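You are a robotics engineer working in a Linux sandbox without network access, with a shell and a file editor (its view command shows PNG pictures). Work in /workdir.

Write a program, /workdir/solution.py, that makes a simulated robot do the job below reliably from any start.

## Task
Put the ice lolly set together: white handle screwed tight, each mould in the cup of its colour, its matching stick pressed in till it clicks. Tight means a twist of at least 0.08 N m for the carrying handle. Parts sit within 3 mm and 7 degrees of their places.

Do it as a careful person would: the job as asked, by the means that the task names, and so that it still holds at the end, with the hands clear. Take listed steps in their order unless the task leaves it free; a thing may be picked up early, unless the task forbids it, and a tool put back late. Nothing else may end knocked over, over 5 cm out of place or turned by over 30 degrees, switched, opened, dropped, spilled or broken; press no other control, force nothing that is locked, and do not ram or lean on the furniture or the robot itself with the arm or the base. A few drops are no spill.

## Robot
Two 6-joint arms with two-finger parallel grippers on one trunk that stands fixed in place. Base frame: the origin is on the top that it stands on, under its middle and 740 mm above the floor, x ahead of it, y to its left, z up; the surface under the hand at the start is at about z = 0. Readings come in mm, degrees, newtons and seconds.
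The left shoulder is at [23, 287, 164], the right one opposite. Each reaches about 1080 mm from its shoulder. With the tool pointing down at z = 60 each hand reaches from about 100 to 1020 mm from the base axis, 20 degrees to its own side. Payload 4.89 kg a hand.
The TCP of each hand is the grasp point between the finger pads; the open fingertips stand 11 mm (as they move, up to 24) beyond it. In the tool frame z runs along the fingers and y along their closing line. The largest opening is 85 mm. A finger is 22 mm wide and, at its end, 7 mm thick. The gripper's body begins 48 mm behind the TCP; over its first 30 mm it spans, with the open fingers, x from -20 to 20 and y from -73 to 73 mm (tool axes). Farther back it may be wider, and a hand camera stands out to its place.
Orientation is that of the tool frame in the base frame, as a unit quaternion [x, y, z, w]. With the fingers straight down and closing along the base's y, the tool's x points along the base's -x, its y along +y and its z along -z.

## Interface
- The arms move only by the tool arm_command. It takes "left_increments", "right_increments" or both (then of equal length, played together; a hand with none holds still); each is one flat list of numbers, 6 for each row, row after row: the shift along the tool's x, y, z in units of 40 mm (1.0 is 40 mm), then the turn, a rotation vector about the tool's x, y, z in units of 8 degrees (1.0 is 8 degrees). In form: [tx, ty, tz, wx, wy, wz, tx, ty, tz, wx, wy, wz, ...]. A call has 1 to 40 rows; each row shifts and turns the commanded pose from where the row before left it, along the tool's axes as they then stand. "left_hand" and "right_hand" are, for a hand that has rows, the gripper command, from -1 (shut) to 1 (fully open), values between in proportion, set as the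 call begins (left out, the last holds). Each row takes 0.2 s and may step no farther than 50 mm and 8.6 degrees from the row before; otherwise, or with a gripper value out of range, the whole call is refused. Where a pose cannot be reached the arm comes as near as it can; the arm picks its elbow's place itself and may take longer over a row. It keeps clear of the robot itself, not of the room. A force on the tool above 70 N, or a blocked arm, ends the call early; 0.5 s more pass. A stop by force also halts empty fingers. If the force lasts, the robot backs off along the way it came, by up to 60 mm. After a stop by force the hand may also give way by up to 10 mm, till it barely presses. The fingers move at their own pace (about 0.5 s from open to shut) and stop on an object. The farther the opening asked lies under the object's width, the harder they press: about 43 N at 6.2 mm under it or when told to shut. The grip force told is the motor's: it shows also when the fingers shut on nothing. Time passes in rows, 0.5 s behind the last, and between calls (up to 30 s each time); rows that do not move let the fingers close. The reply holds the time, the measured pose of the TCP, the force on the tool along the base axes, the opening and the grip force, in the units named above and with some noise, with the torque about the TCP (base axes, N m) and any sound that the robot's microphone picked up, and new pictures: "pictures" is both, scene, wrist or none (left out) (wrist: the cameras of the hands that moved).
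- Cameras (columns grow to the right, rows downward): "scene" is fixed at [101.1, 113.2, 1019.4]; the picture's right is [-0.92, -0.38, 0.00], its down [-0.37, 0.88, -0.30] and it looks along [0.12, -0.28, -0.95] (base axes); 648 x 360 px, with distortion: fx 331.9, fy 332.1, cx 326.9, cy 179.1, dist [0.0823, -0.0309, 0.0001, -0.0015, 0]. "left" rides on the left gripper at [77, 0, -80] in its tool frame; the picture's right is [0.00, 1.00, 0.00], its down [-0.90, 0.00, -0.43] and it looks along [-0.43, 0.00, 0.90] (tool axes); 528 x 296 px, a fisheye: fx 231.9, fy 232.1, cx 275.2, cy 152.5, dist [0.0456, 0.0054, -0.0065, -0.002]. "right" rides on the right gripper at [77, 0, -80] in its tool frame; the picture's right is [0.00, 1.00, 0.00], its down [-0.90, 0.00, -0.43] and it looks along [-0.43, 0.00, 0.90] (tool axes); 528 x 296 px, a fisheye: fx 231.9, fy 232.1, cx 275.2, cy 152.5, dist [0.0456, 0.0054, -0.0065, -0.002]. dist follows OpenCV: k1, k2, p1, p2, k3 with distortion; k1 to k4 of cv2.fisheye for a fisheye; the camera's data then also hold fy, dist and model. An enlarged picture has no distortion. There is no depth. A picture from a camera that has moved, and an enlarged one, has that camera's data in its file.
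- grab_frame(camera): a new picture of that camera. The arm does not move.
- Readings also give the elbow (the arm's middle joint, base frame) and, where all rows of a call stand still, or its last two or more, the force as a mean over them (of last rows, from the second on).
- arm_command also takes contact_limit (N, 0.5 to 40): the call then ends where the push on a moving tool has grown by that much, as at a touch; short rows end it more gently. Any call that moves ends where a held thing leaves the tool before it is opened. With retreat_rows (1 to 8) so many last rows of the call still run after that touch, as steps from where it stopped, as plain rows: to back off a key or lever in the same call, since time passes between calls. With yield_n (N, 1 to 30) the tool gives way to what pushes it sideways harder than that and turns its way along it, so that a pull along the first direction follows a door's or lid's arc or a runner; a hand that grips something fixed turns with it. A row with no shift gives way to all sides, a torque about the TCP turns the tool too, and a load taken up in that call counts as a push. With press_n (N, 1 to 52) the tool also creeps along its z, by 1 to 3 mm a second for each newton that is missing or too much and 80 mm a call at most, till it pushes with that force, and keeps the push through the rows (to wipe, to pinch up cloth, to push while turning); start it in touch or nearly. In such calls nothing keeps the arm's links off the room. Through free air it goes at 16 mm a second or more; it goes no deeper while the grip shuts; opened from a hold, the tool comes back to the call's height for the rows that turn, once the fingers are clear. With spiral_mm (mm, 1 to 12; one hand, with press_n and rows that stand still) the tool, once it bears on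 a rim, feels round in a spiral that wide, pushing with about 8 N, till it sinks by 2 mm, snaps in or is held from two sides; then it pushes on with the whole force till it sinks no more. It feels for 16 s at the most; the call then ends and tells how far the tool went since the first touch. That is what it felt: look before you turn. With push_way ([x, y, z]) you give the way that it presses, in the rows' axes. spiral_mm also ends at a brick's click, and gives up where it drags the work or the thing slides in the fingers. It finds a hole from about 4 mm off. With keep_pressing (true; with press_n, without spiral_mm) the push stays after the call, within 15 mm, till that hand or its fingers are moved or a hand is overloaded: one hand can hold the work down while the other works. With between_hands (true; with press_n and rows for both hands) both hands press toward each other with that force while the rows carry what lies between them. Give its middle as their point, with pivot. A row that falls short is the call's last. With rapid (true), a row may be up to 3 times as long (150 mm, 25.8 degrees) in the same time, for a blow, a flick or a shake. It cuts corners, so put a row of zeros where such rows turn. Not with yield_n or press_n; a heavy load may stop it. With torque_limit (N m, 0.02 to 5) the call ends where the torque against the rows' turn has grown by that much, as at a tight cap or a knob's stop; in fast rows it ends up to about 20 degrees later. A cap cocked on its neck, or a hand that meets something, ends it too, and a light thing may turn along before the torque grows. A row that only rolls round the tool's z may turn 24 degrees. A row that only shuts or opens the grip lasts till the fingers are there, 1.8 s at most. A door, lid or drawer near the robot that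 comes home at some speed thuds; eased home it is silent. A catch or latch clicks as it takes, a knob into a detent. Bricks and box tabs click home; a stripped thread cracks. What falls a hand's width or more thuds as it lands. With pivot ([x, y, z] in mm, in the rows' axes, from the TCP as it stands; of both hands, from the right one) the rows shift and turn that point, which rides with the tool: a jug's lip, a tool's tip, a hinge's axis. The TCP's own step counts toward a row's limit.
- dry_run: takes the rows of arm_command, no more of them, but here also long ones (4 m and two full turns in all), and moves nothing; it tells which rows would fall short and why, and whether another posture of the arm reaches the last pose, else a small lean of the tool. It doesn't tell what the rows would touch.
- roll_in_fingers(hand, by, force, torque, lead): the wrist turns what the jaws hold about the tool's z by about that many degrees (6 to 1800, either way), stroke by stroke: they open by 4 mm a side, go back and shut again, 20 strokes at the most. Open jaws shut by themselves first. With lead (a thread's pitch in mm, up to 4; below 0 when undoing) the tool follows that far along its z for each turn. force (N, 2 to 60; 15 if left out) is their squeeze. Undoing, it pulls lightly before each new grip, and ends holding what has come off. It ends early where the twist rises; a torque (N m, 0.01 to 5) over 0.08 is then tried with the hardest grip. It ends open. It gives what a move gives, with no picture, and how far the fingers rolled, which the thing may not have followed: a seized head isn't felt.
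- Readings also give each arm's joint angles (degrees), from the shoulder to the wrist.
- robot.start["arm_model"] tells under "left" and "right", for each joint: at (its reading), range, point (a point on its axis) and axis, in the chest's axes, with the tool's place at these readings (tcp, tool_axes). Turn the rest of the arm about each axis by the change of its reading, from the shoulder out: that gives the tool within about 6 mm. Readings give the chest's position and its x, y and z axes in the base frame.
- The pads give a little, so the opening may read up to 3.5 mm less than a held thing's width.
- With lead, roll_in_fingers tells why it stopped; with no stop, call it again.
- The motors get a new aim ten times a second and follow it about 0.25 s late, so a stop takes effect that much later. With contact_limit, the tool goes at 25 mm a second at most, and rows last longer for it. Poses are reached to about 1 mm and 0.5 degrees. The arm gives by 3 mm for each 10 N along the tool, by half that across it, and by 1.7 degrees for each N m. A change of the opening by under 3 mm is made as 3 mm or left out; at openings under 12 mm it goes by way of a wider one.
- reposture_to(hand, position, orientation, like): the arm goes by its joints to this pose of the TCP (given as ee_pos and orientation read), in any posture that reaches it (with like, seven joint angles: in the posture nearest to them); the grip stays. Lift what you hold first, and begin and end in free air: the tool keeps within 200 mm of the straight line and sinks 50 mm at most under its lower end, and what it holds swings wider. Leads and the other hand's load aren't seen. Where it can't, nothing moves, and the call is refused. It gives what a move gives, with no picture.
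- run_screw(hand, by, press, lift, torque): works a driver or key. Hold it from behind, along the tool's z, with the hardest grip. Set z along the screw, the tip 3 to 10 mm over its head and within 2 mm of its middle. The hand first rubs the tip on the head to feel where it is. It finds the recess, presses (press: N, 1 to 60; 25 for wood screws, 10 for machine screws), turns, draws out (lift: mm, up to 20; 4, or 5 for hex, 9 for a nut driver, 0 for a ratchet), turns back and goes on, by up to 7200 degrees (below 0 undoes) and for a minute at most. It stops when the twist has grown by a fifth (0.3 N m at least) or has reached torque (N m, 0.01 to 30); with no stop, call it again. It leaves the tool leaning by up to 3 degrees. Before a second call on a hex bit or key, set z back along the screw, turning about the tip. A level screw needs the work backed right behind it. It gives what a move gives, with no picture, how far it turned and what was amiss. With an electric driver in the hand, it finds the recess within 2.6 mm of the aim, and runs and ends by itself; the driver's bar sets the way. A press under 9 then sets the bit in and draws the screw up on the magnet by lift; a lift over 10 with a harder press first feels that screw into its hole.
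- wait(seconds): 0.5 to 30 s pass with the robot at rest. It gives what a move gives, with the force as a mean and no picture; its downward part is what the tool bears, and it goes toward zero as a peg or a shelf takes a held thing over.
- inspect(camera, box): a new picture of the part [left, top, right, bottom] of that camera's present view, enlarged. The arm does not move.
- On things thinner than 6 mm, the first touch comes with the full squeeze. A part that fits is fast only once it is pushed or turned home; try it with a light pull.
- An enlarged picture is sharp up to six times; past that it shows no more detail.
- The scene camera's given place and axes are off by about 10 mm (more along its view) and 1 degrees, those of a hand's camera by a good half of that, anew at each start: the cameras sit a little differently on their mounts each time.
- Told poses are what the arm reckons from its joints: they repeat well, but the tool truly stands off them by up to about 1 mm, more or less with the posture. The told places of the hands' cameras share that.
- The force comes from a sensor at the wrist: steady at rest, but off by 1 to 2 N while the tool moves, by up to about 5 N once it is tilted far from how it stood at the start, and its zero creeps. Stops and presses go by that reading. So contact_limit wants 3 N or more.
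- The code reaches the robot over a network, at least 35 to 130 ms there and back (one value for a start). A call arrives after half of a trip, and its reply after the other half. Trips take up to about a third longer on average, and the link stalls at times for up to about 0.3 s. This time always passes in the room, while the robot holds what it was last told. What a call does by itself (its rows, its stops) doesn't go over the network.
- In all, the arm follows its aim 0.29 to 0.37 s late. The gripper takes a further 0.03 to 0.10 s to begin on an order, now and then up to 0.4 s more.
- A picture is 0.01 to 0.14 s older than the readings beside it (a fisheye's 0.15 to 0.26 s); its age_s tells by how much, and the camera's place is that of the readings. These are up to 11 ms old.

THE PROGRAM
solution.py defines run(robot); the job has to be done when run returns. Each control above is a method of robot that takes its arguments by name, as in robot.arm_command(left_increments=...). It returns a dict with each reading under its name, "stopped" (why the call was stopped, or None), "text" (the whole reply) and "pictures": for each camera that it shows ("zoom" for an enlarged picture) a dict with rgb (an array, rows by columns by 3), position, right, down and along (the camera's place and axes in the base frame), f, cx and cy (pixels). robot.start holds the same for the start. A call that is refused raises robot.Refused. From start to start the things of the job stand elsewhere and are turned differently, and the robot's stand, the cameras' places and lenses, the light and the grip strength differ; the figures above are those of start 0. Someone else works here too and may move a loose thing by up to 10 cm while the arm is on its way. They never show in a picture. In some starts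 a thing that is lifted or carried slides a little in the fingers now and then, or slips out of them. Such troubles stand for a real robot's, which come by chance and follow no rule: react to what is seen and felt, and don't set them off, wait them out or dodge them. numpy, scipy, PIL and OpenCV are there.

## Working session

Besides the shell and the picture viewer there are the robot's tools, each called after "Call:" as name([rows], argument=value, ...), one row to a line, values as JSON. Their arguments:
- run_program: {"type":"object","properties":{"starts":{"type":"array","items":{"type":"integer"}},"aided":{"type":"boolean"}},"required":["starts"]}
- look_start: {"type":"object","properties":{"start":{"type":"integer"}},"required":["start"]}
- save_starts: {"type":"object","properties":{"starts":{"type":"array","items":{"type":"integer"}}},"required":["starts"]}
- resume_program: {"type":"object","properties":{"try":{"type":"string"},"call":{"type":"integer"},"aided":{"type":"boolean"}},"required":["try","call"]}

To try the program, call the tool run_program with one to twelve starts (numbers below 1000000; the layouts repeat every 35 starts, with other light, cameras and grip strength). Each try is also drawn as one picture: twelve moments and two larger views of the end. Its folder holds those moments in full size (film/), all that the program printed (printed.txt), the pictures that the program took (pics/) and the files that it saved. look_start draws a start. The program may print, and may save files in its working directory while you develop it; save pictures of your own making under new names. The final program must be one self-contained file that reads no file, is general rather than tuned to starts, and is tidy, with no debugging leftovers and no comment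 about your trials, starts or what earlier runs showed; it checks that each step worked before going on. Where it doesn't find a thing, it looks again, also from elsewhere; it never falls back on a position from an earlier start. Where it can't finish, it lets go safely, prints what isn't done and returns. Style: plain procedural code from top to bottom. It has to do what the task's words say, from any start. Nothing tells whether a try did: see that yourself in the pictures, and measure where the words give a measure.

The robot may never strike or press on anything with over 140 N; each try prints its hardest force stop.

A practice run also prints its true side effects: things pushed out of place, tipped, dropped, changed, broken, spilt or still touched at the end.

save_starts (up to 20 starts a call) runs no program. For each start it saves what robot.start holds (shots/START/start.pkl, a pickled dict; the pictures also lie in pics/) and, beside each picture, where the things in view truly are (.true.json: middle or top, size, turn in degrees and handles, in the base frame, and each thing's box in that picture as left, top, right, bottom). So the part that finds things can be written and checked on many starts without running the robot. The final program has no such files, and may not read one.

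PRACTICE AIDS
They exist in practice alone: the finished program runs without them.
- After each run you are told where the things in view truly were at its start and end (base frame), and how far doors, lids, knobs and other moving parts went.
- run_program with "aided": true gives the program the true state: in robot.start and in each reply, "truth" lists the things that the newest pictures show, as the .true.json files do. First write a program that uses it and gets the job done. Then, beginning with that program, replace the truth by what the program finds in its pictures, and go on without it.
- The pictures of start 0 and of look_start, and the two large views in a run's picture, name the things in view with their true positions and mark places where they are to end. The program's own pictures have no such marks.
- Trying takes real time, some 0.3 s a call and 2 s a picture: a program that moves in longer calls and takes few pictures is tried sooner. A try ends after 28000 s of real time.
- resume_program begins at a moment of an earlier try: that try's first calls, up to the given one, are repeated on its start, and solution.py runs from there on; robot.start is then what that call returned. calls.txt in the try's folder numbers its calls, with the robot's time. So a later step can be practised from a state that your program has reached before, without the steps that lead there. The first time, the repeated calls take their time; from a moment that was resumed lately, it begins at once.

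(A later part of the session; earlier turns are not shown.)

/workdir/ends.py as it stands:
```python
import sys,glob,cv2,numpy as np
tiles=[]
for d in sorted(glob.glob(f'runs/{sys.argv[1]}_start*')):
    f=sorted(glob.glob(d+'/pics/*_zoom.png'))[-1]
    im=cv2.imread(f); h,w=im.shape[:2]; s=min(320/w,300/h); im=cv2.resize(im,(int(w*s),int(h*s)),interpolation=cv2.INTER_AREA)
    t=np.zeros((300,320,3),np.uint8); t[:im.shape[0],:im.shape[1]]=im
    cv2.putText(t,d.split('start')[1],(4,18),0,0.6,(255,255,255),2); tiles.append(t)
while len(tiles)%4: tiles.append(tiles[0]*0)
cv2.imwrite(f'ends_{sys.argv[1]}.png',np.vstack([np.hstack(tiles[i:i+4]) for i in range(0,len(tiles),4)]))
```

Call:
run_program(starts=[331,332,333,334,335,336,337,338,339,340,341,342])

```text
start 331: the program ran to its end; ended at 1149 s after 576 calls; force stops 0; side effects: none; picture: runs/049_start331/film.png
truly, at the start (base frame, mm): lolly stand middle [260.0, -37.0, 19.0], turned -167.0 degrees; yellow lolly mould middle [282.0, 150.0, 41.0], turned 142.0 degrees; green lolly mould middle [460.0, 121.0, 41.0], turned 163.0 degrees; orange lolly mould middle [487.0, 227.0, 41.0], turned -90.0 degrees; pink lolly mould middle [250.0, 252.0, 41.0], turned 84.0 degrees; blue lolly mould middle [352.0, 288.0, 41.0], turned 92.0 degrees; purple lolly mould middle [35.0, 199.0, 41.0], turned 129.0 degrees; carrying handle middle [357.0, 163.0, 16.0], turned -90.0 degrees; yellow lolly stick middle [387.0, -240.0, 57.0], turned -90.0 degrees; green lolly stick middle [243.0, -311.0, 57.0], turned -90.0 degrees; orange lolly stick middle [163.0, -272.0, 24.0], turned -66.0 degrees; pink lolly stick middle [464.0, -354.0, 23.0], turned -154.0 degrees; blue lolly stick middle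 [448.0, -80.0, 24.0], turned 59.0 degrees; purple lolly stick middle [315.0, -360.0, 23.0], turned 123.0 degrees; leaflet middle [598.0, -56.0, 133.0], turned -90.0 degrees; stick holder middle [315.0, -275.0, 31.0], turned -90.0 degrees
truly, at the end (base frame, mm): lolly stand middle [260.0, -39.0, 19.0], turned -167.0 degrees; yellow lolly mould middle [202.0, -52.0, 49.0], turned -132.0 degrees; green lolly mould middle [243.0, -95.0, 49.0], turned -44.0 degrees; orange lolly mould middle [301.0, -83.0, 49.0], turned -170.0 degrees; pink lolly mould middle [319.0, -24.0, 49.0], turned -77.0 degrees; blue lolly mould middle [279.0, 19.0, 49.0], turned 99.0 degrees; purple lolly mould middle [220.0, 6.0, 49.0], turned 179.0 degrees; carrying handle middle [260.0, -39.0, 86.0], turned 98.0 degrees; yellow lolly stick middle [202.0, -52.0, 85.0], turned -167.0 degrees; green lolly stick middle [243.0, -95.0, 85.0], turned -167.0 degrees; orange lolly stick middle [301.0, -83.0, 85.0], turned 13.0 degrees; pink lolly stick middle [319.0, -24.0, 85.0], turned -167.0 degrees; blue lolly stick middle [279.0, 19.0, 85.0], turned -167.0 degrees; purple lolly stick middle [220.0, 6.0, 85.0], turned -167.0 degrees; stick holder middle [315.0, -275.0, 31.0], turned -90.0 degrees; small lemon half middle [350.0, 360.0, 18.0], turned -90.0 degrees
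white handle: the white handle is not where it was
orange mould: the left hand did not arrive (stopped in row 11 (left hand): the held thing left the tool; the commanded pose is now the measured one)
pink mould: the left hand did not arrive (stopped in row 4 (left hand): the held thing left the tool; the commanded pose is now the measured one)
blue mould: the left hand did not arrive (stopped in row 7 (left hand): the held thing left the tool; the commanded pose is now the measured one)
The set is put together.

start 332: the program ran to its end; ended at 865 s after 430 calls; force stops 0; side effects: none; picture: runs/049_start332/film.png
truly, at the start (base frame, mm): lolly stand middle [308.0, 5.0, 19.0], turned -88.0 degrees; yellow lolly mould middle [140.0, 203.0, 41.0], turned -56.0 degrees; green lolly mould middle [480.0, 135.0, 41.0], turned -174.0 degrees; orange lolly mould middle [281.0, 152.0, 41.0], turned 2.0 degrees; pink lolly mould middle [175.0, 136.0, 41.0], turned 115.0 degrees; blue lolly mould middle [472.0, 241.0, 41.0], turned 164.0 degrees; purple lolly mould middle [118.0, 25.0, 41.0], turned -146.0 degrees; carrying handle middle [355.0, 290.0, 16.0], turned 66.0 degrees; yellow lolly stick middle [423.0, 69.0, 24.0], turned 168.0 degrees; green lolly stick middle [131.0, -157.0, 24.0], turned -99.0 degrees; orange lolly stick middle [321.0, -165.0, 57.0], turned -88.0 degrees; pink lolly stick middle [136.0, -224.0, 23.0], turned -178.0 degrees; blue lolly stick middle [458.0, -8.0, 24.0], turned -28.0 degrees; purple lolly stick middle [290.0, -297.0, 23.0], turned 89.0 degrees; stick holder middle [323.0, -201.0, 31.0], turned -88.0 degrees; leaflet middle [609.0, 15.0, 133.0], turned -90.0 degrees
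truly, at the end (base frame, mm): lolly stand middle [307.0, 6.0, 19.0], turned -89.0 degrees; yellow lolly mould middle [309.0, -53.0, 49.0], turned 97.0 degrees; green lolly mould middle [360.0, -23.0, 49.0], turned 32.0 degrees; orange lolly mould middle [358.0, 37.0, 49.0], turned -92.0 degrees; pink lolly mould middle [306.0, 66.0, 49.0], turned 102.0 degrees; blue lolly mould middle [254.0, 35.0, 49.0], turned 163.0 degrees; purple lolly mould middle [256.0, -25.0, 49.0], turned -19.0 degrees; carrying handle middle [307.0, 6.0, 86.0], turned 119.0 degrees; yellow lolly stick middle [309.0, -53.0, 85.0], turned 92.0 degrees; green lolly stick middle [360.0, -23.0, 85.0], turned -89.0 degrees; orange lolly stick middle [358.0, 37.0, 85.0], turned -88.0 degrees; pink lolly stick middle [306.0, 66.0, 85.0], turned 92.0 degrees; blue lolly stick middle [254.0, 35.0, 85.0], turned -88.0 degrees; purple lolly stick middle [256.0, -25.0, 85.0], turned -89.0 degrees; stick holder middle [323.0, -201.0, 31.0], turned -88.0 degrees; small lemon half middle [350.0, 410.0, 18.0], turned -90.0 degrees
The set is put together.

start 333: the program ran to its end; ended at 891 s after 434 calls; force stops 0; side effects: none; picture: runs/049_start333/film.png
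truly, at the start (base frame, mm): lolly stand middle [281.0, -44.0, 19.0], turned -25.0 degrees; yellow lolly mould middle [286.0, 207.0, 41.0], turned 62.0 degrees; green lolly mould middle [191.0, 266.0, 41.0], turned -5.0 degrees; orange lolly mould middle [380.0, 142.0, 41.0], turned 10.0 degrees; pink lolly mould middle [307.0, 122.0, 41.0], turned -77.0 degrees; blue lolly mould middle [385.0, 247.0, 41.0], turned 129.0 degrees; purple lolly mould middle [100.0, 44.0, 41.0], turned 79.0 degrees; carrying handle middle [229.0, 139.0, 16.0], turned -151.0 degrees; yellow lolly stick middle [281.0, -391.0, 24.0], turned 92.0 degrees; green lolly stick middle [473.0, -145.0, 24.0], turned -61.0 degrees; orange lolly stick middle [192.0, -221.0, 24.0], turned 143.0 degrees; pink lolly stick middle [381.0, -398.0, 24.0], turned -10.0 degrees; blue lolly stick middle [212.0, -341.0, 23.0], turned -153.0 degrees; purple lolly stick middle [305.0, -242.0, 57.0], turned -99.0 degrees; leaflet middle [609.0, -35.0, 133.0], turned -90.0 degrees; stick holder middle [371.0, -289.0, 31.0], turned -99.0 degrees
truly, at the end (base frame, mm): lolly stand middle [281.0, -45.0, 19.0], turned -25.0 degrees; yellow lolly mould middle [335.0, -72.0, 49.0], turned 63.0 degrees; green lolly mould middle [331.0, -11.0, 49.0], turned 5.0 degrees; orange lolly mould middle [277.0, 15.0, 49.0], turned 125.0 degrees; pink lolly mould middle [227.0, -20.0, 49.0], turned 108.0 degrees; blue lolly mould middle [232.0, -80.0, 49.0], turned -7.0 degrees; purple lolly mould middle [286.0, -105.0, 49.0], turned -167.0 degrees; carrying handle middle [281.0, -45.0, 86.0], turned -71.0 degrees; yellow lolly stick middle [335.0, -72.0, 85.0], turned -25.0 degrees; green lolly stick middle [331.0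, -11.0, 85.0], turned -25.0 degrees; orange lolly stick middle [277.0, 15.0, 85.0], turned -26.0 degrees; pink lolly stick middle [227.0, -20.0, 85.0], turned 155.0 degrees; blue lolly stick middle [232.0, -80.0, 85.0], turned 155.0 degrees; purple lolly stick middle [286.0, -105.0, 85.0], turned 148.0 degrees; stick holder middle [371.0, -289.0, 31.0], turned -99.0 degrees; small lemon half middle [350.0, 360.0, 18.0], turned -90.0 degrees
The set is put together.

start 334: the program ran to its end; ended at 775 s after 419 calls; force stops 0; side effects: none; picture: runs/049_start334/film.png
truly, at the start (base frame, mm): lolly stand middle [329.0, -6.0, 19.0], turned -162.0 degrees; yellow lolly mould middle [398.0, 249.0, 41.0], turned -115.0 degrees; green lolly mould middle [14.0, 185.0, 41.0], turned -109.0 degrees; orange lolly mould middle [162.0, 204.0, 41.0], turned 147.0 degrees; pink lolly mould middle [160.0, 104.0, 41.0], turned 136.0 degrees; blue lolly mould middle [375.0, 166.0, 41.0], turned 6.0 degrees; purple lolly mould middle [236.0, 208.0, 41.0], turned 53.0 degrees; carrying handle middle [326.0, 293.0, 16.0], turned 102.0 degrees; yellow lolly stick middle [332.0, -164.0, 57.0], turned -90.0 degrees; green lolly stick middle [433.0, -236.0, 24.0], turned 87.0 degrees; orange lolly stick middle [115.0, -189.0, 24.0], turned 39.0 degrees; pink lolly stick middle [332.0, -236.0, 57.0], turned -90.0 degrees; blue lolly stick middle [225.0, -350.0, 23.0], turned -128.0 degrees; purple lolly stick middle [138.0, -55.0, 23.0], turned 13.0 degrees; leaflet middle [561.0, 23.0, 133.0], turned -89.0 degrees; stick holder middle [260.0, -200.0, 31.0], turned -90.0 degrees
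truly, at the end (base frame, mm): lolly stand middle [331.0, -5.0, 19.0], turned -162.0 degrees; yellow lolly mould middle [274.0, -24.0, 49.0], turned -1.0 degrees; green lolly mould middle [319.0, -65.0, 49.0], turned 146.0 degrees; orange lolly mould middle [376.0, -46.0, 49.0], turned 60.0 degrees; pink lolly mould middle [389.0, 14.0, 49.0], turned 132.0 degrees; blue lolly mould middle [343.0, 54.0, 49.0], turned 24.0 degrees; purple lolly mould middle [286.0, 35.0, 49.0], turned 126.0 degrees; carrying handle middle [331.0, -5.0, 86.0], turned -11.0 degrees; yellow lolly stick middle [274.0, -24.0, 85.0], turned -162.0 degrees; green lolly stick middle [319.0, -65.0, 85.0], turned 18.0 degrees; orange lolly stick middle [376.0, -46.0, 85.0], turned 18.0 degrees; pink lolly stick middle [389.0, 14.0, 85.0], turned -162.0 degrees; blue lolly stick middle [343.0, 54.0, 85.0], turned -161.0 degrees; purple lolly stick middle [286.0, 35.0, 85.0], turned -162.0 degrees; small lemon half middle [300.0, 410.0, 18.0], turned -90.0 degrees; stick holder middle [260.0, -200.0, 31.0], turned -90.0 degrees
The set is put together.

start 335: the program ran to its end; ended at 926 s after 469 calls; force stops 0; side effects: none; picture: runs/049_start335/film.png
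truly, at the start (base frame, mm): lolly stand middle [300.0, 15.0, 19.0], turned -90.0 degrees; yellow lolly mould middle [246.0, 147.0, 41.0], turned 85.0 degrees; green lolly mould middle [337.0, 179.0, 41.0], turned -72.0 degrees; orange lolly mould middle [436.0, 227.0, 41.0], turned 119.0 degrees; pink lolly mould middle [220.0, 302.0, 41.0], turned -164.0 degrees; blue lolly mould middle [161.0, 182.0, 41.0], turned -171.0 degrees; purple lolly mould middle [314.0, 247.0, 41.0], turned 63.0 degrees; carrying handle middle [437.0, 5.0, 16.0], turned -145.0 degrees; yellow lolly stick middle [307.0, -337.0, 24.0], turned -147.0 degrees; orange lolly stick middle [455.0, -244.0, 24.0], turned 130.0 degrees; pink lolly stick middle [478.0, -157.0, 24.0], turned -38.0 degrees; blue lolly stick middle [192.0, -314.0, 24.0], turned 125.0 degrees; purple lolly stick middle [176.0, -5.0, 24.0], turned 90.0 degrees; leaflet middle [610.0, 21.0, 133.0], turned -89.0 degrees; stick holder middle [314.0, -198.0, 31.0], turned -89.0 degrees; small lemon half middle [350.0, 410.0, 18.0], turned -90.0 degrees
truly, at the end (base frame, mm): lolly stand middle [300.0, 16.0, 19.0], turned -90.0 degrees; yellow lolly mould middle [301.0, -43.0, 49.0], turned -67.0 degrees; green lolly mould middle [353.0, -14.0, 49.0], turned -161.0 degrees; orange lolly mould middle [352.0, 46.0, 49.0], turned 78.0 degrees; pink lolly mould middle [300.0, 76.0, 49.0], turned -20.0 degrees; blue lolly mould middle [248.0, 47.0, 49.0], turned -67.0 degrees; purple lolly mould middle [249.0, -14.0, 49.0], turned -167.0 degrees; carrying handle middle [300.0, 16.0, 86.0], turned -164.0 degrees; yellow lolly stick middle [301.0, -43.0, 85.0], turned 90.0 degrees; green lolly stick middle [353.0,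 -14.0, 85.0], turned 90.0 degrees; orange lolly stick middle [352.0, 46.0, 85.0], turned 90.0 degrees; pink lolly stick middle [300.0, 76.0, 85.0], turned -89.0 degrees; blue lolly stick middle [248.0, 47.0, 85.0], turned -90.0 degrees; purple lolly stick middle [249.0, -14.0, 85.0], turned -32.0 degrees; stick holder middle [314.0, -198.0, 31.0], turned -89.0 degrees; small lemon half middle [350.0, 410.0, 18.0], turned -90.0 degrees
purple stick: the purple stick has left the right hand
The set is put together.

start 336: the program ran to its end; ended at 906 s after 450 calls; force stops 0; side effects: none; picture: runs/049_start336/film.png
truly, at the start (base frame, mm): lolly stand middle [285.0, 15.0, 19.0], turned -85.0 degrees; yellow lolly mould middle [468.0, 220.0, 41.0], turned -85.0 degrees; green lolly mould middle [429.0, -30.0, 41.0], turned 102.0 degrees; orange lolly mould middle [259.0, 240.0, 41.0], turned -144.0 degrees; pink lolly mould middle [145.0, 293.0, 41.0], turned -47.0 degrees; blue lolly mould middle [382.0, 332.0, 41.0], turned -124.0 degrees; purple lolly mould middle [107.0, 198.0, 41.0], turned -53.0 degrees; carrying handle middle [440.0, 73.0, 16.0], turned -124.0 degrees; yellow lolly stick middle [151.0, -230.0, 24.0], turned 66.0 degrees; green lolly stick middle [133.0, -147.0, 24.0], turned 143.0 degrees; orange lolly stick middle [239.0, -334.0, 24.0], turned -72.0 degrees; pink lolly stick middle [364.0, -316.0, 24.0], turned 76.0 degrees; blue lolly stick middle [469.0, -198.0, 23.0], turned 59.0 degrees; purple lolly stick middle [238.0, 167.0, 24.0], turned 162.0 degrees; stick holder middle [310.0, -200.0, 31.0], turned -90.0 degrees; leaflet middle [609.0, 15.0, 133.0], turned -90.0 degrees
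truly, at the end (base frame, mm): lolly stand middle [284.0, 15.0, 19.0], turned -86.0 degrees; yellow lolly mould middle [288.0, -45.0, 49.0], turned -136.0 degrees; green lolly mould middle [339.0, -11.0, 49.0], turned -70.0 degrees; orange lolly mould middle [335.0, 49.0, 49.0], turned -55.0 degrees; pink lolly mould middle [280.0, 75.0, 49.0], turned 112.0 degrees; blue lolly mould middle [230.0, 41.0, 49.0], turned 63.0 degrees; purple lolly mould middle [235.0, -18.0, 49.0], turned -127.0 degrees; carrying handle middle [284.0, 15.0, 86.0], turned 109.0 degrees; yellow lolly stick middle [288.0, -45.0, 85.0], turned -86.0 degrees; green lolly stick middle [339.0, -11.0, 85.0], turned 93.0 degrees; orange lolly stick middle [335.0, 49.0, 85.0], turned -86.0 degrees; pink lolly stick middle [280.0, 75.0, 85.0], turned 94.0 degrees; blue lolly stick middle [230.0, 41.0, 85.0], turned -86.0 degrees; purple lolly stick middle [235.0, -18.0, 85.0], turned 94.0 degrees; stick holder middle [310.0, -200.0, 31.0], turned -90.0 degrees; small lemon half middle [350.0, 410.0, 18.0], turned -90.0 degrees
The set is put together.

start 337: the program ran to its end; ended at 1034 s after 508 calls; force stops 0; side effects: none; picture: runs/049_start337/film.png
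truly, at the start (base frame, mm): lolly stand middle [294.0, -39.0, 19.0], turned -88.0 degrees; yellow lolly mould middle [428.0, 4.0, 41.0], turned 38.0 degrees; green lolly mould middle [136.0, -112.0, 41.0], turned -65.0 degrees; orange lolly mould middle [167.0, 83.0, 41.0], turned 87.0 degrees; pink lolly mould middle [284.0, 173.0, 41.0], turned 136.0 degrees; blue lolly mould middle [411.0, 102.0, 41.0], turned -128.0 degrees; purple lolly mould middle [455.0, -142.0, 41.0], turned -29.0 degrees; carrying handle middle [418.0, -73.0, 16.0], turned -144.0 degrees; yellow lolly stick middle [147.0, -204.0, 24.0], turned 32.0 degrees; green lolly stick middle [238.0, -286.0, 57.0], turned -90.0 degrees; orange lolly stick middle [386.0, -394.0, 24.0], turned -106.0 degrees; pink lolly stick middle [450.0, -232.0, 24.0], turned 131.0 degrees; blue lolly stick middle [158.0, -281.0, 24.0], turned 22.0 degrees; purple lolly stick middle [171.0, -9.0, 24.0], turned 32.0 degrees; leaflet middle [609.0, -35.0, 133.0], turned -90.0 degrees; stick holder middle [310.0, -250.0, 31.0], turned -90.0 degrees
truly, at the end (base frame, mm): lolly stand middle [294.0, -39.0, 19.0], turned -88.0 degrees; yellow lolly mould middle [295.0, -99.0, 49.0], turned -71.0 degrees; green lolly mould middle [346.0, -68.0, 49.0], turned -140.0 degrees; orange lolly mould middle [345.0, -8.0, 49.0], turned -47.0 degrees; pink lolly mould middle [291.0, 21.0, 49.0], turned 25.0 degrees; blue lolly mould middle [240.0, -11.0, 49.0], turned -169.0 degrees; purple lolly mould middle [243.0, -72.0, 49.0], turned -175.0 degrees; carrying handle middle [294.0, -39.0, 86.0], turned 77.0 degrees; yellow lolly stick middle [295.0, -99.0, 85.0], turned -88.0 degrees; green lolly stick middle [346.0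, -68.0, 85.0], turned -88.0 degrees; orange lolly stick middle [345.0, -8.0, 85.0], turned -88.0 degrees; pink lolly stick middle [291.0, 21.0, 85.0], turned 92.0 degrees; blue lolly stick middle [240.0, -11.0, 85.0], turned -88.0 degrees; purple lolly stick middle [243.0, -72.0, 85.0], turned -88.0 degrees; stick holder middle [310.0, -250.0, 31.0], turned -90.0 degrees; small lemon half middle [350.0, 360.0, 18.0], turned -90.0 degrees
pink stick: the left hand did not arrive (stopped in row 6 (left hand): the held thing left the tool; the commanded pose is now the measured one)
blue stick: the right hand did not arrive (stopped in row 5 (right hand): the held thing left the tool; the commanded pose is now the measured one)
The set is put together.

start 338: the program ran to its end; ended at 825 s after 430 calls; force stops 0; side effects: none; picture: runs/049_start338/film.png
truly, at the start (base frame, mm): lolly stand middle [218.0, -44.0, 19.0], turned 29.0 degrees; yellow lolly mould middle [373.0, 283.0, 41.0], turned 84.0 degrees; green lolly mould middle [148.0, 137.0, 41.0], turned 163.0 degrees; orange lolly mould middle [483.0, 228.0, 41.0], turned 179.0 degrees; pink lolly mould middle [373.0, 95.0, 41.0], turned -93.0 degrees; blue lolly mould middle [258.0, 183.0, 41.0], turned 169.0 degrees; purple lolly mould middle [362.0, 166.0, 41.0], turned -158.0 degrees; carrying handle middle [465.0, 63.0, 15.0], turned 155.0 degrees; yellow lolly stick middle [382.0, -214.0, 57.0], turned -90.0 degrees; green lolly stick middle [466.0, -323.0, 24.0], turned -66.0 degrees; orange lolly stick middle [439.0, -51.0, 24.0], turned 97.0 degrees; pink lolly stick middle [467.0, -129.0, 24.0], turned 80.0 degrees; blue lolly stick middle [207.0, -370.0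, 23.0], turned -141.0 degrees; purple lolly stick middle [365.0, -358.0, 24.0], turned 82.0 degrees; leaflet middle [609.0, -35.0, 133.0], turned -90.0 degrees; stick holder middle [310.0, -250.0, 31.0], turned -90.0 degrees
truly, at the end (base frame, mm): lolly stand middle [219.0, -43.0, 19.0], turned 29.0 degrees; yellow lolly mould middle [272.0, -14.0, 49.0], turned -48.0 degrees; green lolly mould middle [219.0, 17.0, 49.0], turned 150.0 degrees; orange lolly mould middle [168.0, -12.0, 49.0], turned -156.0 degrees; pink lolly mould middle [167.0, -72.0, 49.0], turned 15.0 degrees; blue lolly mould middle [217.0, -103.0, 49.0], turned -36.0 degrees; purple lolly mould middle [270.0, -74.0, 49.0], turned 36.0 degrees; carrying handle middle [219.0, -43.0, 86.0], turned 66.0 degrees; yellow lolly stick middle [272.0, -14.0, 85.0], turned 29.0 degrees; green lolly stick middle [219.0, 17.0, 85.0], turned -151.0 degrees; orange lolly stick middle [168.0, -12.0, 85.0], turned -150.0 degrees; pink lolly stick middle [167.0, -72.0, 85.0], turned -151.0 degrees; blue lolly stick middle [217.0, -103.0, 85.0], turned -151.0 degrees; purple lolly stick middle [270.0, -74.0, 85.0], turned 29.0 degrees; stick holder middle [310.0, -250.0, 31.0], turned -90.0 degrees; small lemon half middle [350.0, 360.0, 18.0], turned -90.0 degrees
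The set is put together.

start 339: the program ran to its end; ended at 890 s after 450 calls; force stops 0; side effects: none; picture: runs/049_start339/film.png
truly, at the start (base frame, mm): lolly stand middle [269.0, -39.0, 19.0], turned -3.0 degrees; yellow lolly mould middle [378.0, 229.0, 41.0], turned 139.0 degrees; green lolly mould middle [202.0, 290.0, 41.0], turned -145.0 degrees; orange lolly mould middle [54.0, 109.0, 41.0], turned -25.0 degrees; pink lolly mould middle [194.0, 106.0, 41.0], turned -66.0 degrees; blue lolly mould middle [345.0, 109.0, 41.0], turned 109.0 degrees; purple lolly mould middle [208.0, 218.0, 41.0], turned 150.0 degrees; carrying handle middle [472.0, 29.0, 16.0], turned -114.0 degrees; yellow lolly stick middle [129.0, -92.0, 24.0], turned -82.0 degrees; green lolly stick middle [131.0, -297.0, 24.0], turned 164.0 degrees; orange lolly stick middle [122.0, -7.0, 24.0], turned -176.0 degrees; pink lolly stick middle [459.0, -54.0, 23.0], turned 7.0 degrees; blue lolly stick middle [267.0, -364.0, 24.0], turned 153.0 degrees; purple lolly stick middle [481.0, -115.0, 23.0], turned 79.0 degrees; leaflet middle [613.0, 0.0, 133.0], turned -88.0 degrees; stick holder middle [309.0, -235.0, 31.0], turned -95.0 degrees
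truly, at the end (base frame, mm): lolly stand middle [268.0, -40.0, 19.0], turned -4.0 degrees; yellow lolly mould middle [328.0, -45.0, 49.0], turned -32.0 degrees; green lolly mould middle [302.0, 9.0, 49.0], turned 157.0 degrees; orange lolly mould middle [242.0, 14.0, 49.0], turned 2.0 degrees; pink lolly mould middle [209.0, -37.0, 49.0], turned 6.0 degrees; blue lolly mould middle [236.0, -91.0, 49.0], turned -140.0 degrees; purple lolly mould middle [295.0, -94.0, 49.0], turned -51.0 degrees; carrying handle middle [268.0, -40.0, 86.0], turned -154.0 degrees; yellow lolly stick middle [328.0, -45.0, 85.0], turned 176.0 degrees; green lolly stick middle [302.0, 9.0, 85.0], turned 176.0 degrees; orange lolly stick middle [242.0, 14.0, 85.0], turned 177.0 degrees; pink lolly stick middle [209.0, -37.0, 85.0], turned -3.0 degrees; blue lolly stick middle [236.0, -91.0, 85.0], turned -3.0 degrees; purple lolly stick middle [295.0, -94.0, 85.0], turned -3.0 degrees; stick holder middle [309.0, -235.0, 31.0], turned -95.0 degrees; small lemon half middle [350.0, 360.0, 18.0], turned -90.0 degrees
The set is put together.

start 340: the program ran to its end; ended at 842 s after 430 calls; force stops 0; side effects: none; picture: runs/049_start340/film.png
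truly, at the start (base frame, mm): lolly stand middle [250.0, 15.0, 19.0], turned -90.0 degrees; yellow lolly mould middle [241.0, 271.0, 41.0], turned 95.0 degrees; green lolly mould middle [222.0, 360.0, 41.0], turned 122.0 degrees; orange lolly mould middle [404.0, 228.0, 41.0], turned 70.0 degrees; pink lolly mould middle [91.0, 58.0, 41.0], turned -165.0 degrees; blue lolly mould middle [85.0, 201.0, 41.0], turned -75.0 degrees; purple lolly mould middle [377.0, 150.0, 41.0], turned -146.0 degrees; carrying handle middle [391.0, 9.0, 16.0], turned 70.0 degrees; yellow lolly stick middle [146.0, -297.0, 24.0], turned -174.0 degrees; green lolly stick middle [249.0, -265.0, 24.0], turned 62.0 degrees; orange lolly stick middle [236.0, 160.0, 24.0], turned 65.0 degrees; pink lolly stick middle [414.0, -91.0, 23.0], turned 61.0 degrees; blue lolly stick middle [247.0, -207.0, 57.0], turned -93.0 degrees; purple lolly stick middle [360.0, -283.0, 24.0], turned 53.0 degrees; leaflet middle [559.0, 28.0, 133.0], turned -93.0 degrees
truly, at the end (base frame, mm): lolly stand middle [249.0, 15.0, 19.0], turned -90.0 degrees; yellow lolly mould middle [250.0, -45.0, 49.0], turned 101.0 degrees; green lolly mould middle [302.0, -15.0, 49.0], turned 146.0 degrees; orange lolly mould middle [302.0, 45.0, 49.0], turned -142.0 degrees; pink lolly mould middle [249.0, 74.0, 49.0], turned 141.0 degrees; blue lolly mould middle [198.0, 45.0, 49.0], turned -136.0 degrees; purple lolly mould middle [197.0, -16.0, 49.0], turned -178.0 degrees; carrying handle middle [249.0, 15.0, 86.0], turned 135.0 degrees; yellow lolly stick middle [250.0, -45.0, 85.0], turned 90.0 degrees; green lolly stick middle [302.0, -15.0, 85.0], turned -90.0 degrees; orange lolly stick middle [302.0,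 45.0, 85.0], turned 90.0 degrees; pink lolly stick middle [249.0, 74.0, 85.0], turned -90.0 degrees; blue lolly stick middle [198.0, 45.0, 85.0], turned 91.0 degrees; purple lolly stick middle [197.0, -16.0, 85.0], turned 91.0 degrees; small lemon half middle [300.0, 410.0, 18.0], turned -90.0 degrees; stick holder middle [249.0, -171.0, 31.0], turned -93.0 degrees
The set is put together.

start 341: the program ran to its end; ended at 876 s after 441 calls; force stops 0; side effects: none; picture: runs/049_start341/film.png
truly, at the start (base frame, mm): lolly stand middle [312.0, -49.0, 19.0], turned -86.0 degrees; yellow lolly mould middle [442.0, 15.0, 41.0], turned 174.0 degrees; green lolly mould middle [310.0, 112.0, 41.0], turned -124.0 degrees; orange lolly mould middle [283.0, 279.0, 41.0], turned -86.0 degrees; pink lolly mould middle [145.0, 173.0, 41.0], turned -81.0 degrees; blue lolly mould middle [510.0, 251.0, 41.0], turned 130.0 degrees; purple lolly mould middle [446.0, 99.0, 41.0], turned 152.0 degrees; carrying handle middle [317.0, 171.0, 16.0], turned -1.0 degrees; yellow lolly stick middle [487.0, -319.0, 23.0], turned 137.0 degrees; green lolly stick middle [130.0, -225.0, 24.0], turned 144.0 degrees; orange lolly stick middle [158.0, 61.0, 24.0], turned 79.0 degrees; pink lolly stick middle [220.0, -331.0, 24.0], turned 117.0 degrees; blue lolly stick middle [354.0, -389.0, 23.0], turned -83.0 degrees; purple lolly stick middle [136.0, -126.0, 24.0], turned 174.0 degrees; leaflet middle [599.0, -26.0, 133.0], turned -91.0 degrees; stick holder middle [344.0, -259.0, 31.0], turned -102.0 degrees
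truly, at the end (base frame, mm): lolly stand middle [311.0, -48.0, 19.0], turned -87.0 degrees; yellow lolly mould middle [315.0, -107.0, 49.0], turned 25.0 degrees; green lolly mould middle [366.0, -74.0, 49.0], turned 163.0 degrees; orange lolly mould middle [362.0, -14.0, 49.0], turned -134.0 degrees; pink lolly mould middle [307.0, 12.0, 49.0], turned -29.0 degrees; blue lolly mould middle [257.0, -21.0, 49.0], turned -157.0 degrees; purple lolly mould middle [261.0, -81.0, 49.0], turned -64.0 degrees; carrying handle middle [311.0, -48.0, 86.0], turned 104.0 degrees; yellow lolly stick middle [315.0, -107.0, 85.0], turned 94.0 degrees; green lolly stick middle [366.0, -74.0, 85.0], turned 94.0 degrees; orange lolly stick middle [362.0, -14.0, 85.0], turned 94.0 degrees; pink lolly stick middle [307.0, 12.0, 85.0], turned -86.0 degrees; blue lolly stick middle [257.0, -21.0, 85.0], turned -86.0 degrees; purple lolly stick middle [261.0, -81.0, 85.0], turned -86.0 degrees; stick holder middle [344.0, -259.0, 31.0], turned -102.0 degrees; small lemon half middle [350.0, 360.0, 18.0], turned -90.0 degrees
The set is put together.

start 342: the program ran to its end; ended at 1266 s after 607 calls; force stops 0; side effects: none; picture: runs/049_start342/film.png
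truly, at the start (base frame, mm): lolly stand middle [300.0, 15.0, 19.0], turned -90.0 degrees; yellow lolly mould middle [170.0, 185.0, 41.0], turned 25.0 degrees; green lolly mould middle [362.0, 239.0, 41.0], turned 4.0 degrees; orange lolly mould middle [199.0, 299.0, 41.0], turned 120.0 degrees; pink lolly mould middle [264.0, 183.0, 41.0], turned -67.0 degrees; blue lolly mould middle [1.0, 175.0, 41.0], turned 12.0 degrees; purple lolly mould middle [153.0, -49.0, 41.0], turned 45.0 degrees; carrying handle middle [476.0, 204.0, 16.0], turned -88.0 degrees; yellow lolly stick middle [453.0, -92.0, 24.0], turned -94.0 degrees; green lolly stick middle [477.0, -235.0, 24.0], turned -90.0 degrees; orange lolly stick middle [428.0, 34.0, 24.0], turned 97.0 degrees; pink lolly stick middle [398.0, -257.0, 57.0], turned -88.0 degrees; blue lolly stick middle [143.0, -172.0, 24.0], turned 37.0 degrees; purple lolly stick middle [404.0, -349.0, 24.0], turned -63.0 degrees; leaflet middle [609.0, 15.0, 133.0], turned -90.0 degrees; stick holder middle [324.0, -224.0, 31.0], turned -88.0 degrees
truly, at the end (base frame, mm): lolly stand middle [301.0, 15.0, 19.0], turned -89.0 degrees; yellow lolly mould middle [301.0, -45.0, 49.0], turned -63.0 degrees; green lolly mould middle [354.0, -14.0, 49.0], turned -32.0 degrees; orange lolly mould middle [352.0, 45.0, 49.0], turned 120.0 degrees; pink lolly mould middle [300.0, 75.0, 49.0], turned 20.0 degrees; blue lolly mould middle [249.0, 44.0, 49.0], turned -147.0 degrees; purple lolly mould middle [249.0, -17.0, 49.0], turned -83.0 degrees; carrying handle middle [301.0, 15.0, 86.0], turned 53.0 degrees; yellow lolly stick middle [301.0, -45.0, 85.0], turned 91.0 degrees; green lolly stick middle [354.0, -14.0, 85.0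], turned 91.0 degrees; orange lolly stick middle [352.0, 45.0, 85.0], turned -89.0 degrees; pink lolly stick middle [300.0, 75.0, 85.0], turned 91.0 degrees; blue lolly stick middle [249.0, 44.0, 85.0], turned -89.0 degrees; purple lolly stick middle [249.0, -17.0, 85.0], turned -90.0 degrees; stick holder middle [324.0, -224.0, 31.0], turned -88.0 degrees; small lemon half middle [350.0, 410.0, 18.0], turned -90.0 degrees
orange mould: the left hand did not arrive (stopped in row 10 (left hand): the held thing left the tool; the commanded pose is now the measured one)
orange mould: the left hand did not arrive (stopped in row 18 (left hand): the held thing left the tool; the commanded pose is now the measured one)
orange mould: the left hand did not arrive (stopped in row 25 (left hand): the held thing left the tool; the commanded pose is now the measured one)
green stick: the left hand did not arrive (stopped in row 26 (left hand): the held thing left the tool; the commanded pose is now the measured one)
purple stick: the purple stick has left the right hand
The set is put together.
```

```bash
cd /workdir; python3 ends.py 049; ls runs/049_start335 runs/049_start335/film
```

```text
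runs/049_start335:
calls.txt
film
film.png
pics
printed.txt
solution.py

runs/049_start335/film:
00_0s.png
01_31s.png
02_86s.png
03_111s.png
04_167s.png
05_212s.png
06_308s.png
07_383s.png
08_536s.png
09_670s.png
10_870s.png
11_926s.png
```

View /workdir/runs/049_start335/film.png

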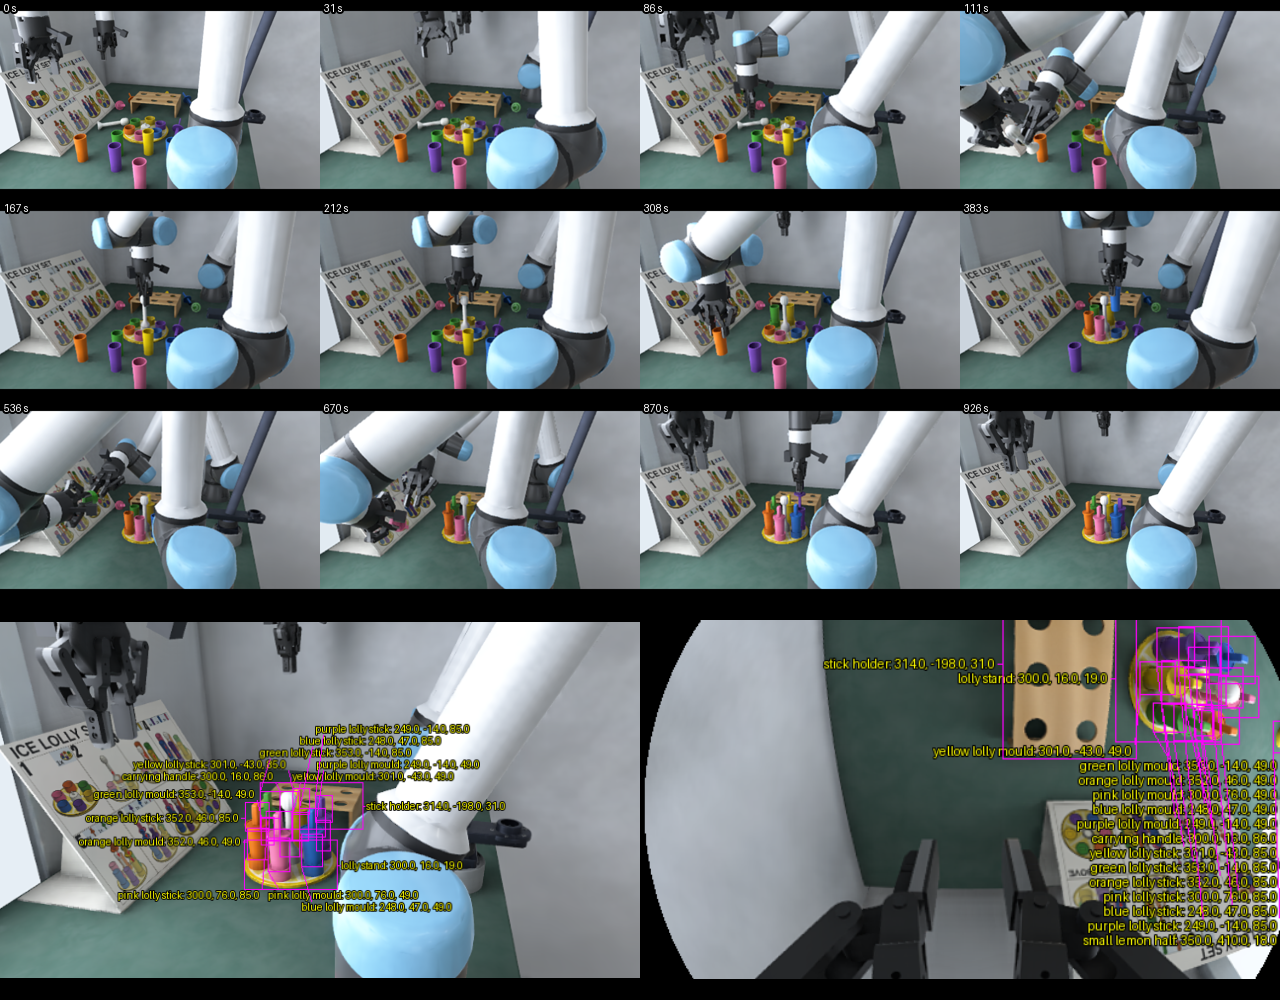

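```bash
cd /workdir && tail -45 runs/049_start335/calls.txt | cut -c1-260; sed -n '/^def place_in_stand/,$p' solution.py | head -5; grep -n "^def " solution.py | tail -50
```

```text
425 822.7 s inspect
426 823.7 s arm_command
427 826.5 s arm_command
428 828.0 s arm_command
429 829.3 s arm_command
430 830.6 s arm_command
431 833.0 s arm_command
432 839.3 s arm_command
433 845.5 s arm_command
434 847.2 s arm_command
435 847.3 s inspect
436 848.2 s arm_command
437 850.7 s arm_command
438 852.3 s arm_command
439 853.8 s arm_command
440 855.3 s arm_command
441 860.1 s arm_command
442 860.2 s inspect
443 867.8 s arm_command
444 867.8 s inspect
445 869.2 s arm_command
446 870.3 s arm_command
447 875.3 s arm_command
448 876.8 s arm_command
449 878.1 s arm_command
450 879.3 s arm_command
451 879.3 s inspect
452 882.9 s arm_command
453 882.9 s grab_frame
454 886.8 s arm_command
455 886.9 s grab_frame
456 893.1 s arm_command
457 893.2 s grab_frame
458 897.9 s arm_command
459 897.9 s grab_frame
460 900.7 s arm_command
461 903.0 s arm_command
462 903.0 s grab_frame
463 907.1 s arm_command
464 907.2 s grab_frame
465 913.5 s arm_command
466 913.5 s grab_frame
467 917.6 s arm_command
468 917.7 s grab_frame
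469 925.5 s arm_command
906:def look_under_holder(robot):
916:def first_survey(robot):
935:def survey(robot):
977:def top_grasp(name, roll, lean=0):
982:def held_by_top(in_hand):
986:def rate(hand, ways, width, load=None, ignore=()):
997:def approach(goals, backs):
1002:def rate_rolls(hand, name, in_hand):
1009:def choose_roll(hand):
1023:def near_place(name):
1029:def list_grasps(name):
1053:def rate_grasps(hand, name, listed):
1067:def way_out(hand, tool, name, in_hand):
1081:def can_fetch(robot, hand, name, grasp):
1090:def choose_grasp(robot, name):
1112:def moving_with_holder():
1118:def holder_can_slide(offset):
1128:def choose_drag(offsets):
1142:def choose_meeting(giver):
1185:def raise_hand(robot, hand, height):
1197:def back_off(robot, hand, distance):
1201:def held_pose(hand):
1205:def has_hold(robot, hand):
1212:def check_hold(robot, hand):
1217:def grip(robot, hand, name, pose):
1232:def let_go(robot, hand, opening):
1238:def find_in_hand(views, hand):
1258:def look_closely(robot, hand, name):
1271:def drag_holder(robot, offsets):
1296:def uncover(robot, points):
1306:def pick_up(robot, name):
1341:def lift(robot, hand):
1349:def put_down(robot, hand):
1371:def give_up_grip(robot, hand):
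1378:def meet(robot, giver):
1399:def hand_over(robot, giver):
1419:def find_stand_again(views):
1431:def look_at_stand(robot, hand, points):
1438:def aim(robot, hand):
1467:def height_over_seat(hand):
1471:def press(robot, hand, force, **options):
1476:def set_in(robot, hand):
1495:def press_home(robot, hand):
1504:def twist(robot, hand, degrees, step, **options):
1512:def grip_knob(robot, hand, over_knob):
1525:def screw_tight(robot, hand):
1545:def assemble(robot, name):
1581:def next_part():
1592:def recover(robot):
1601:def run(robot):
```

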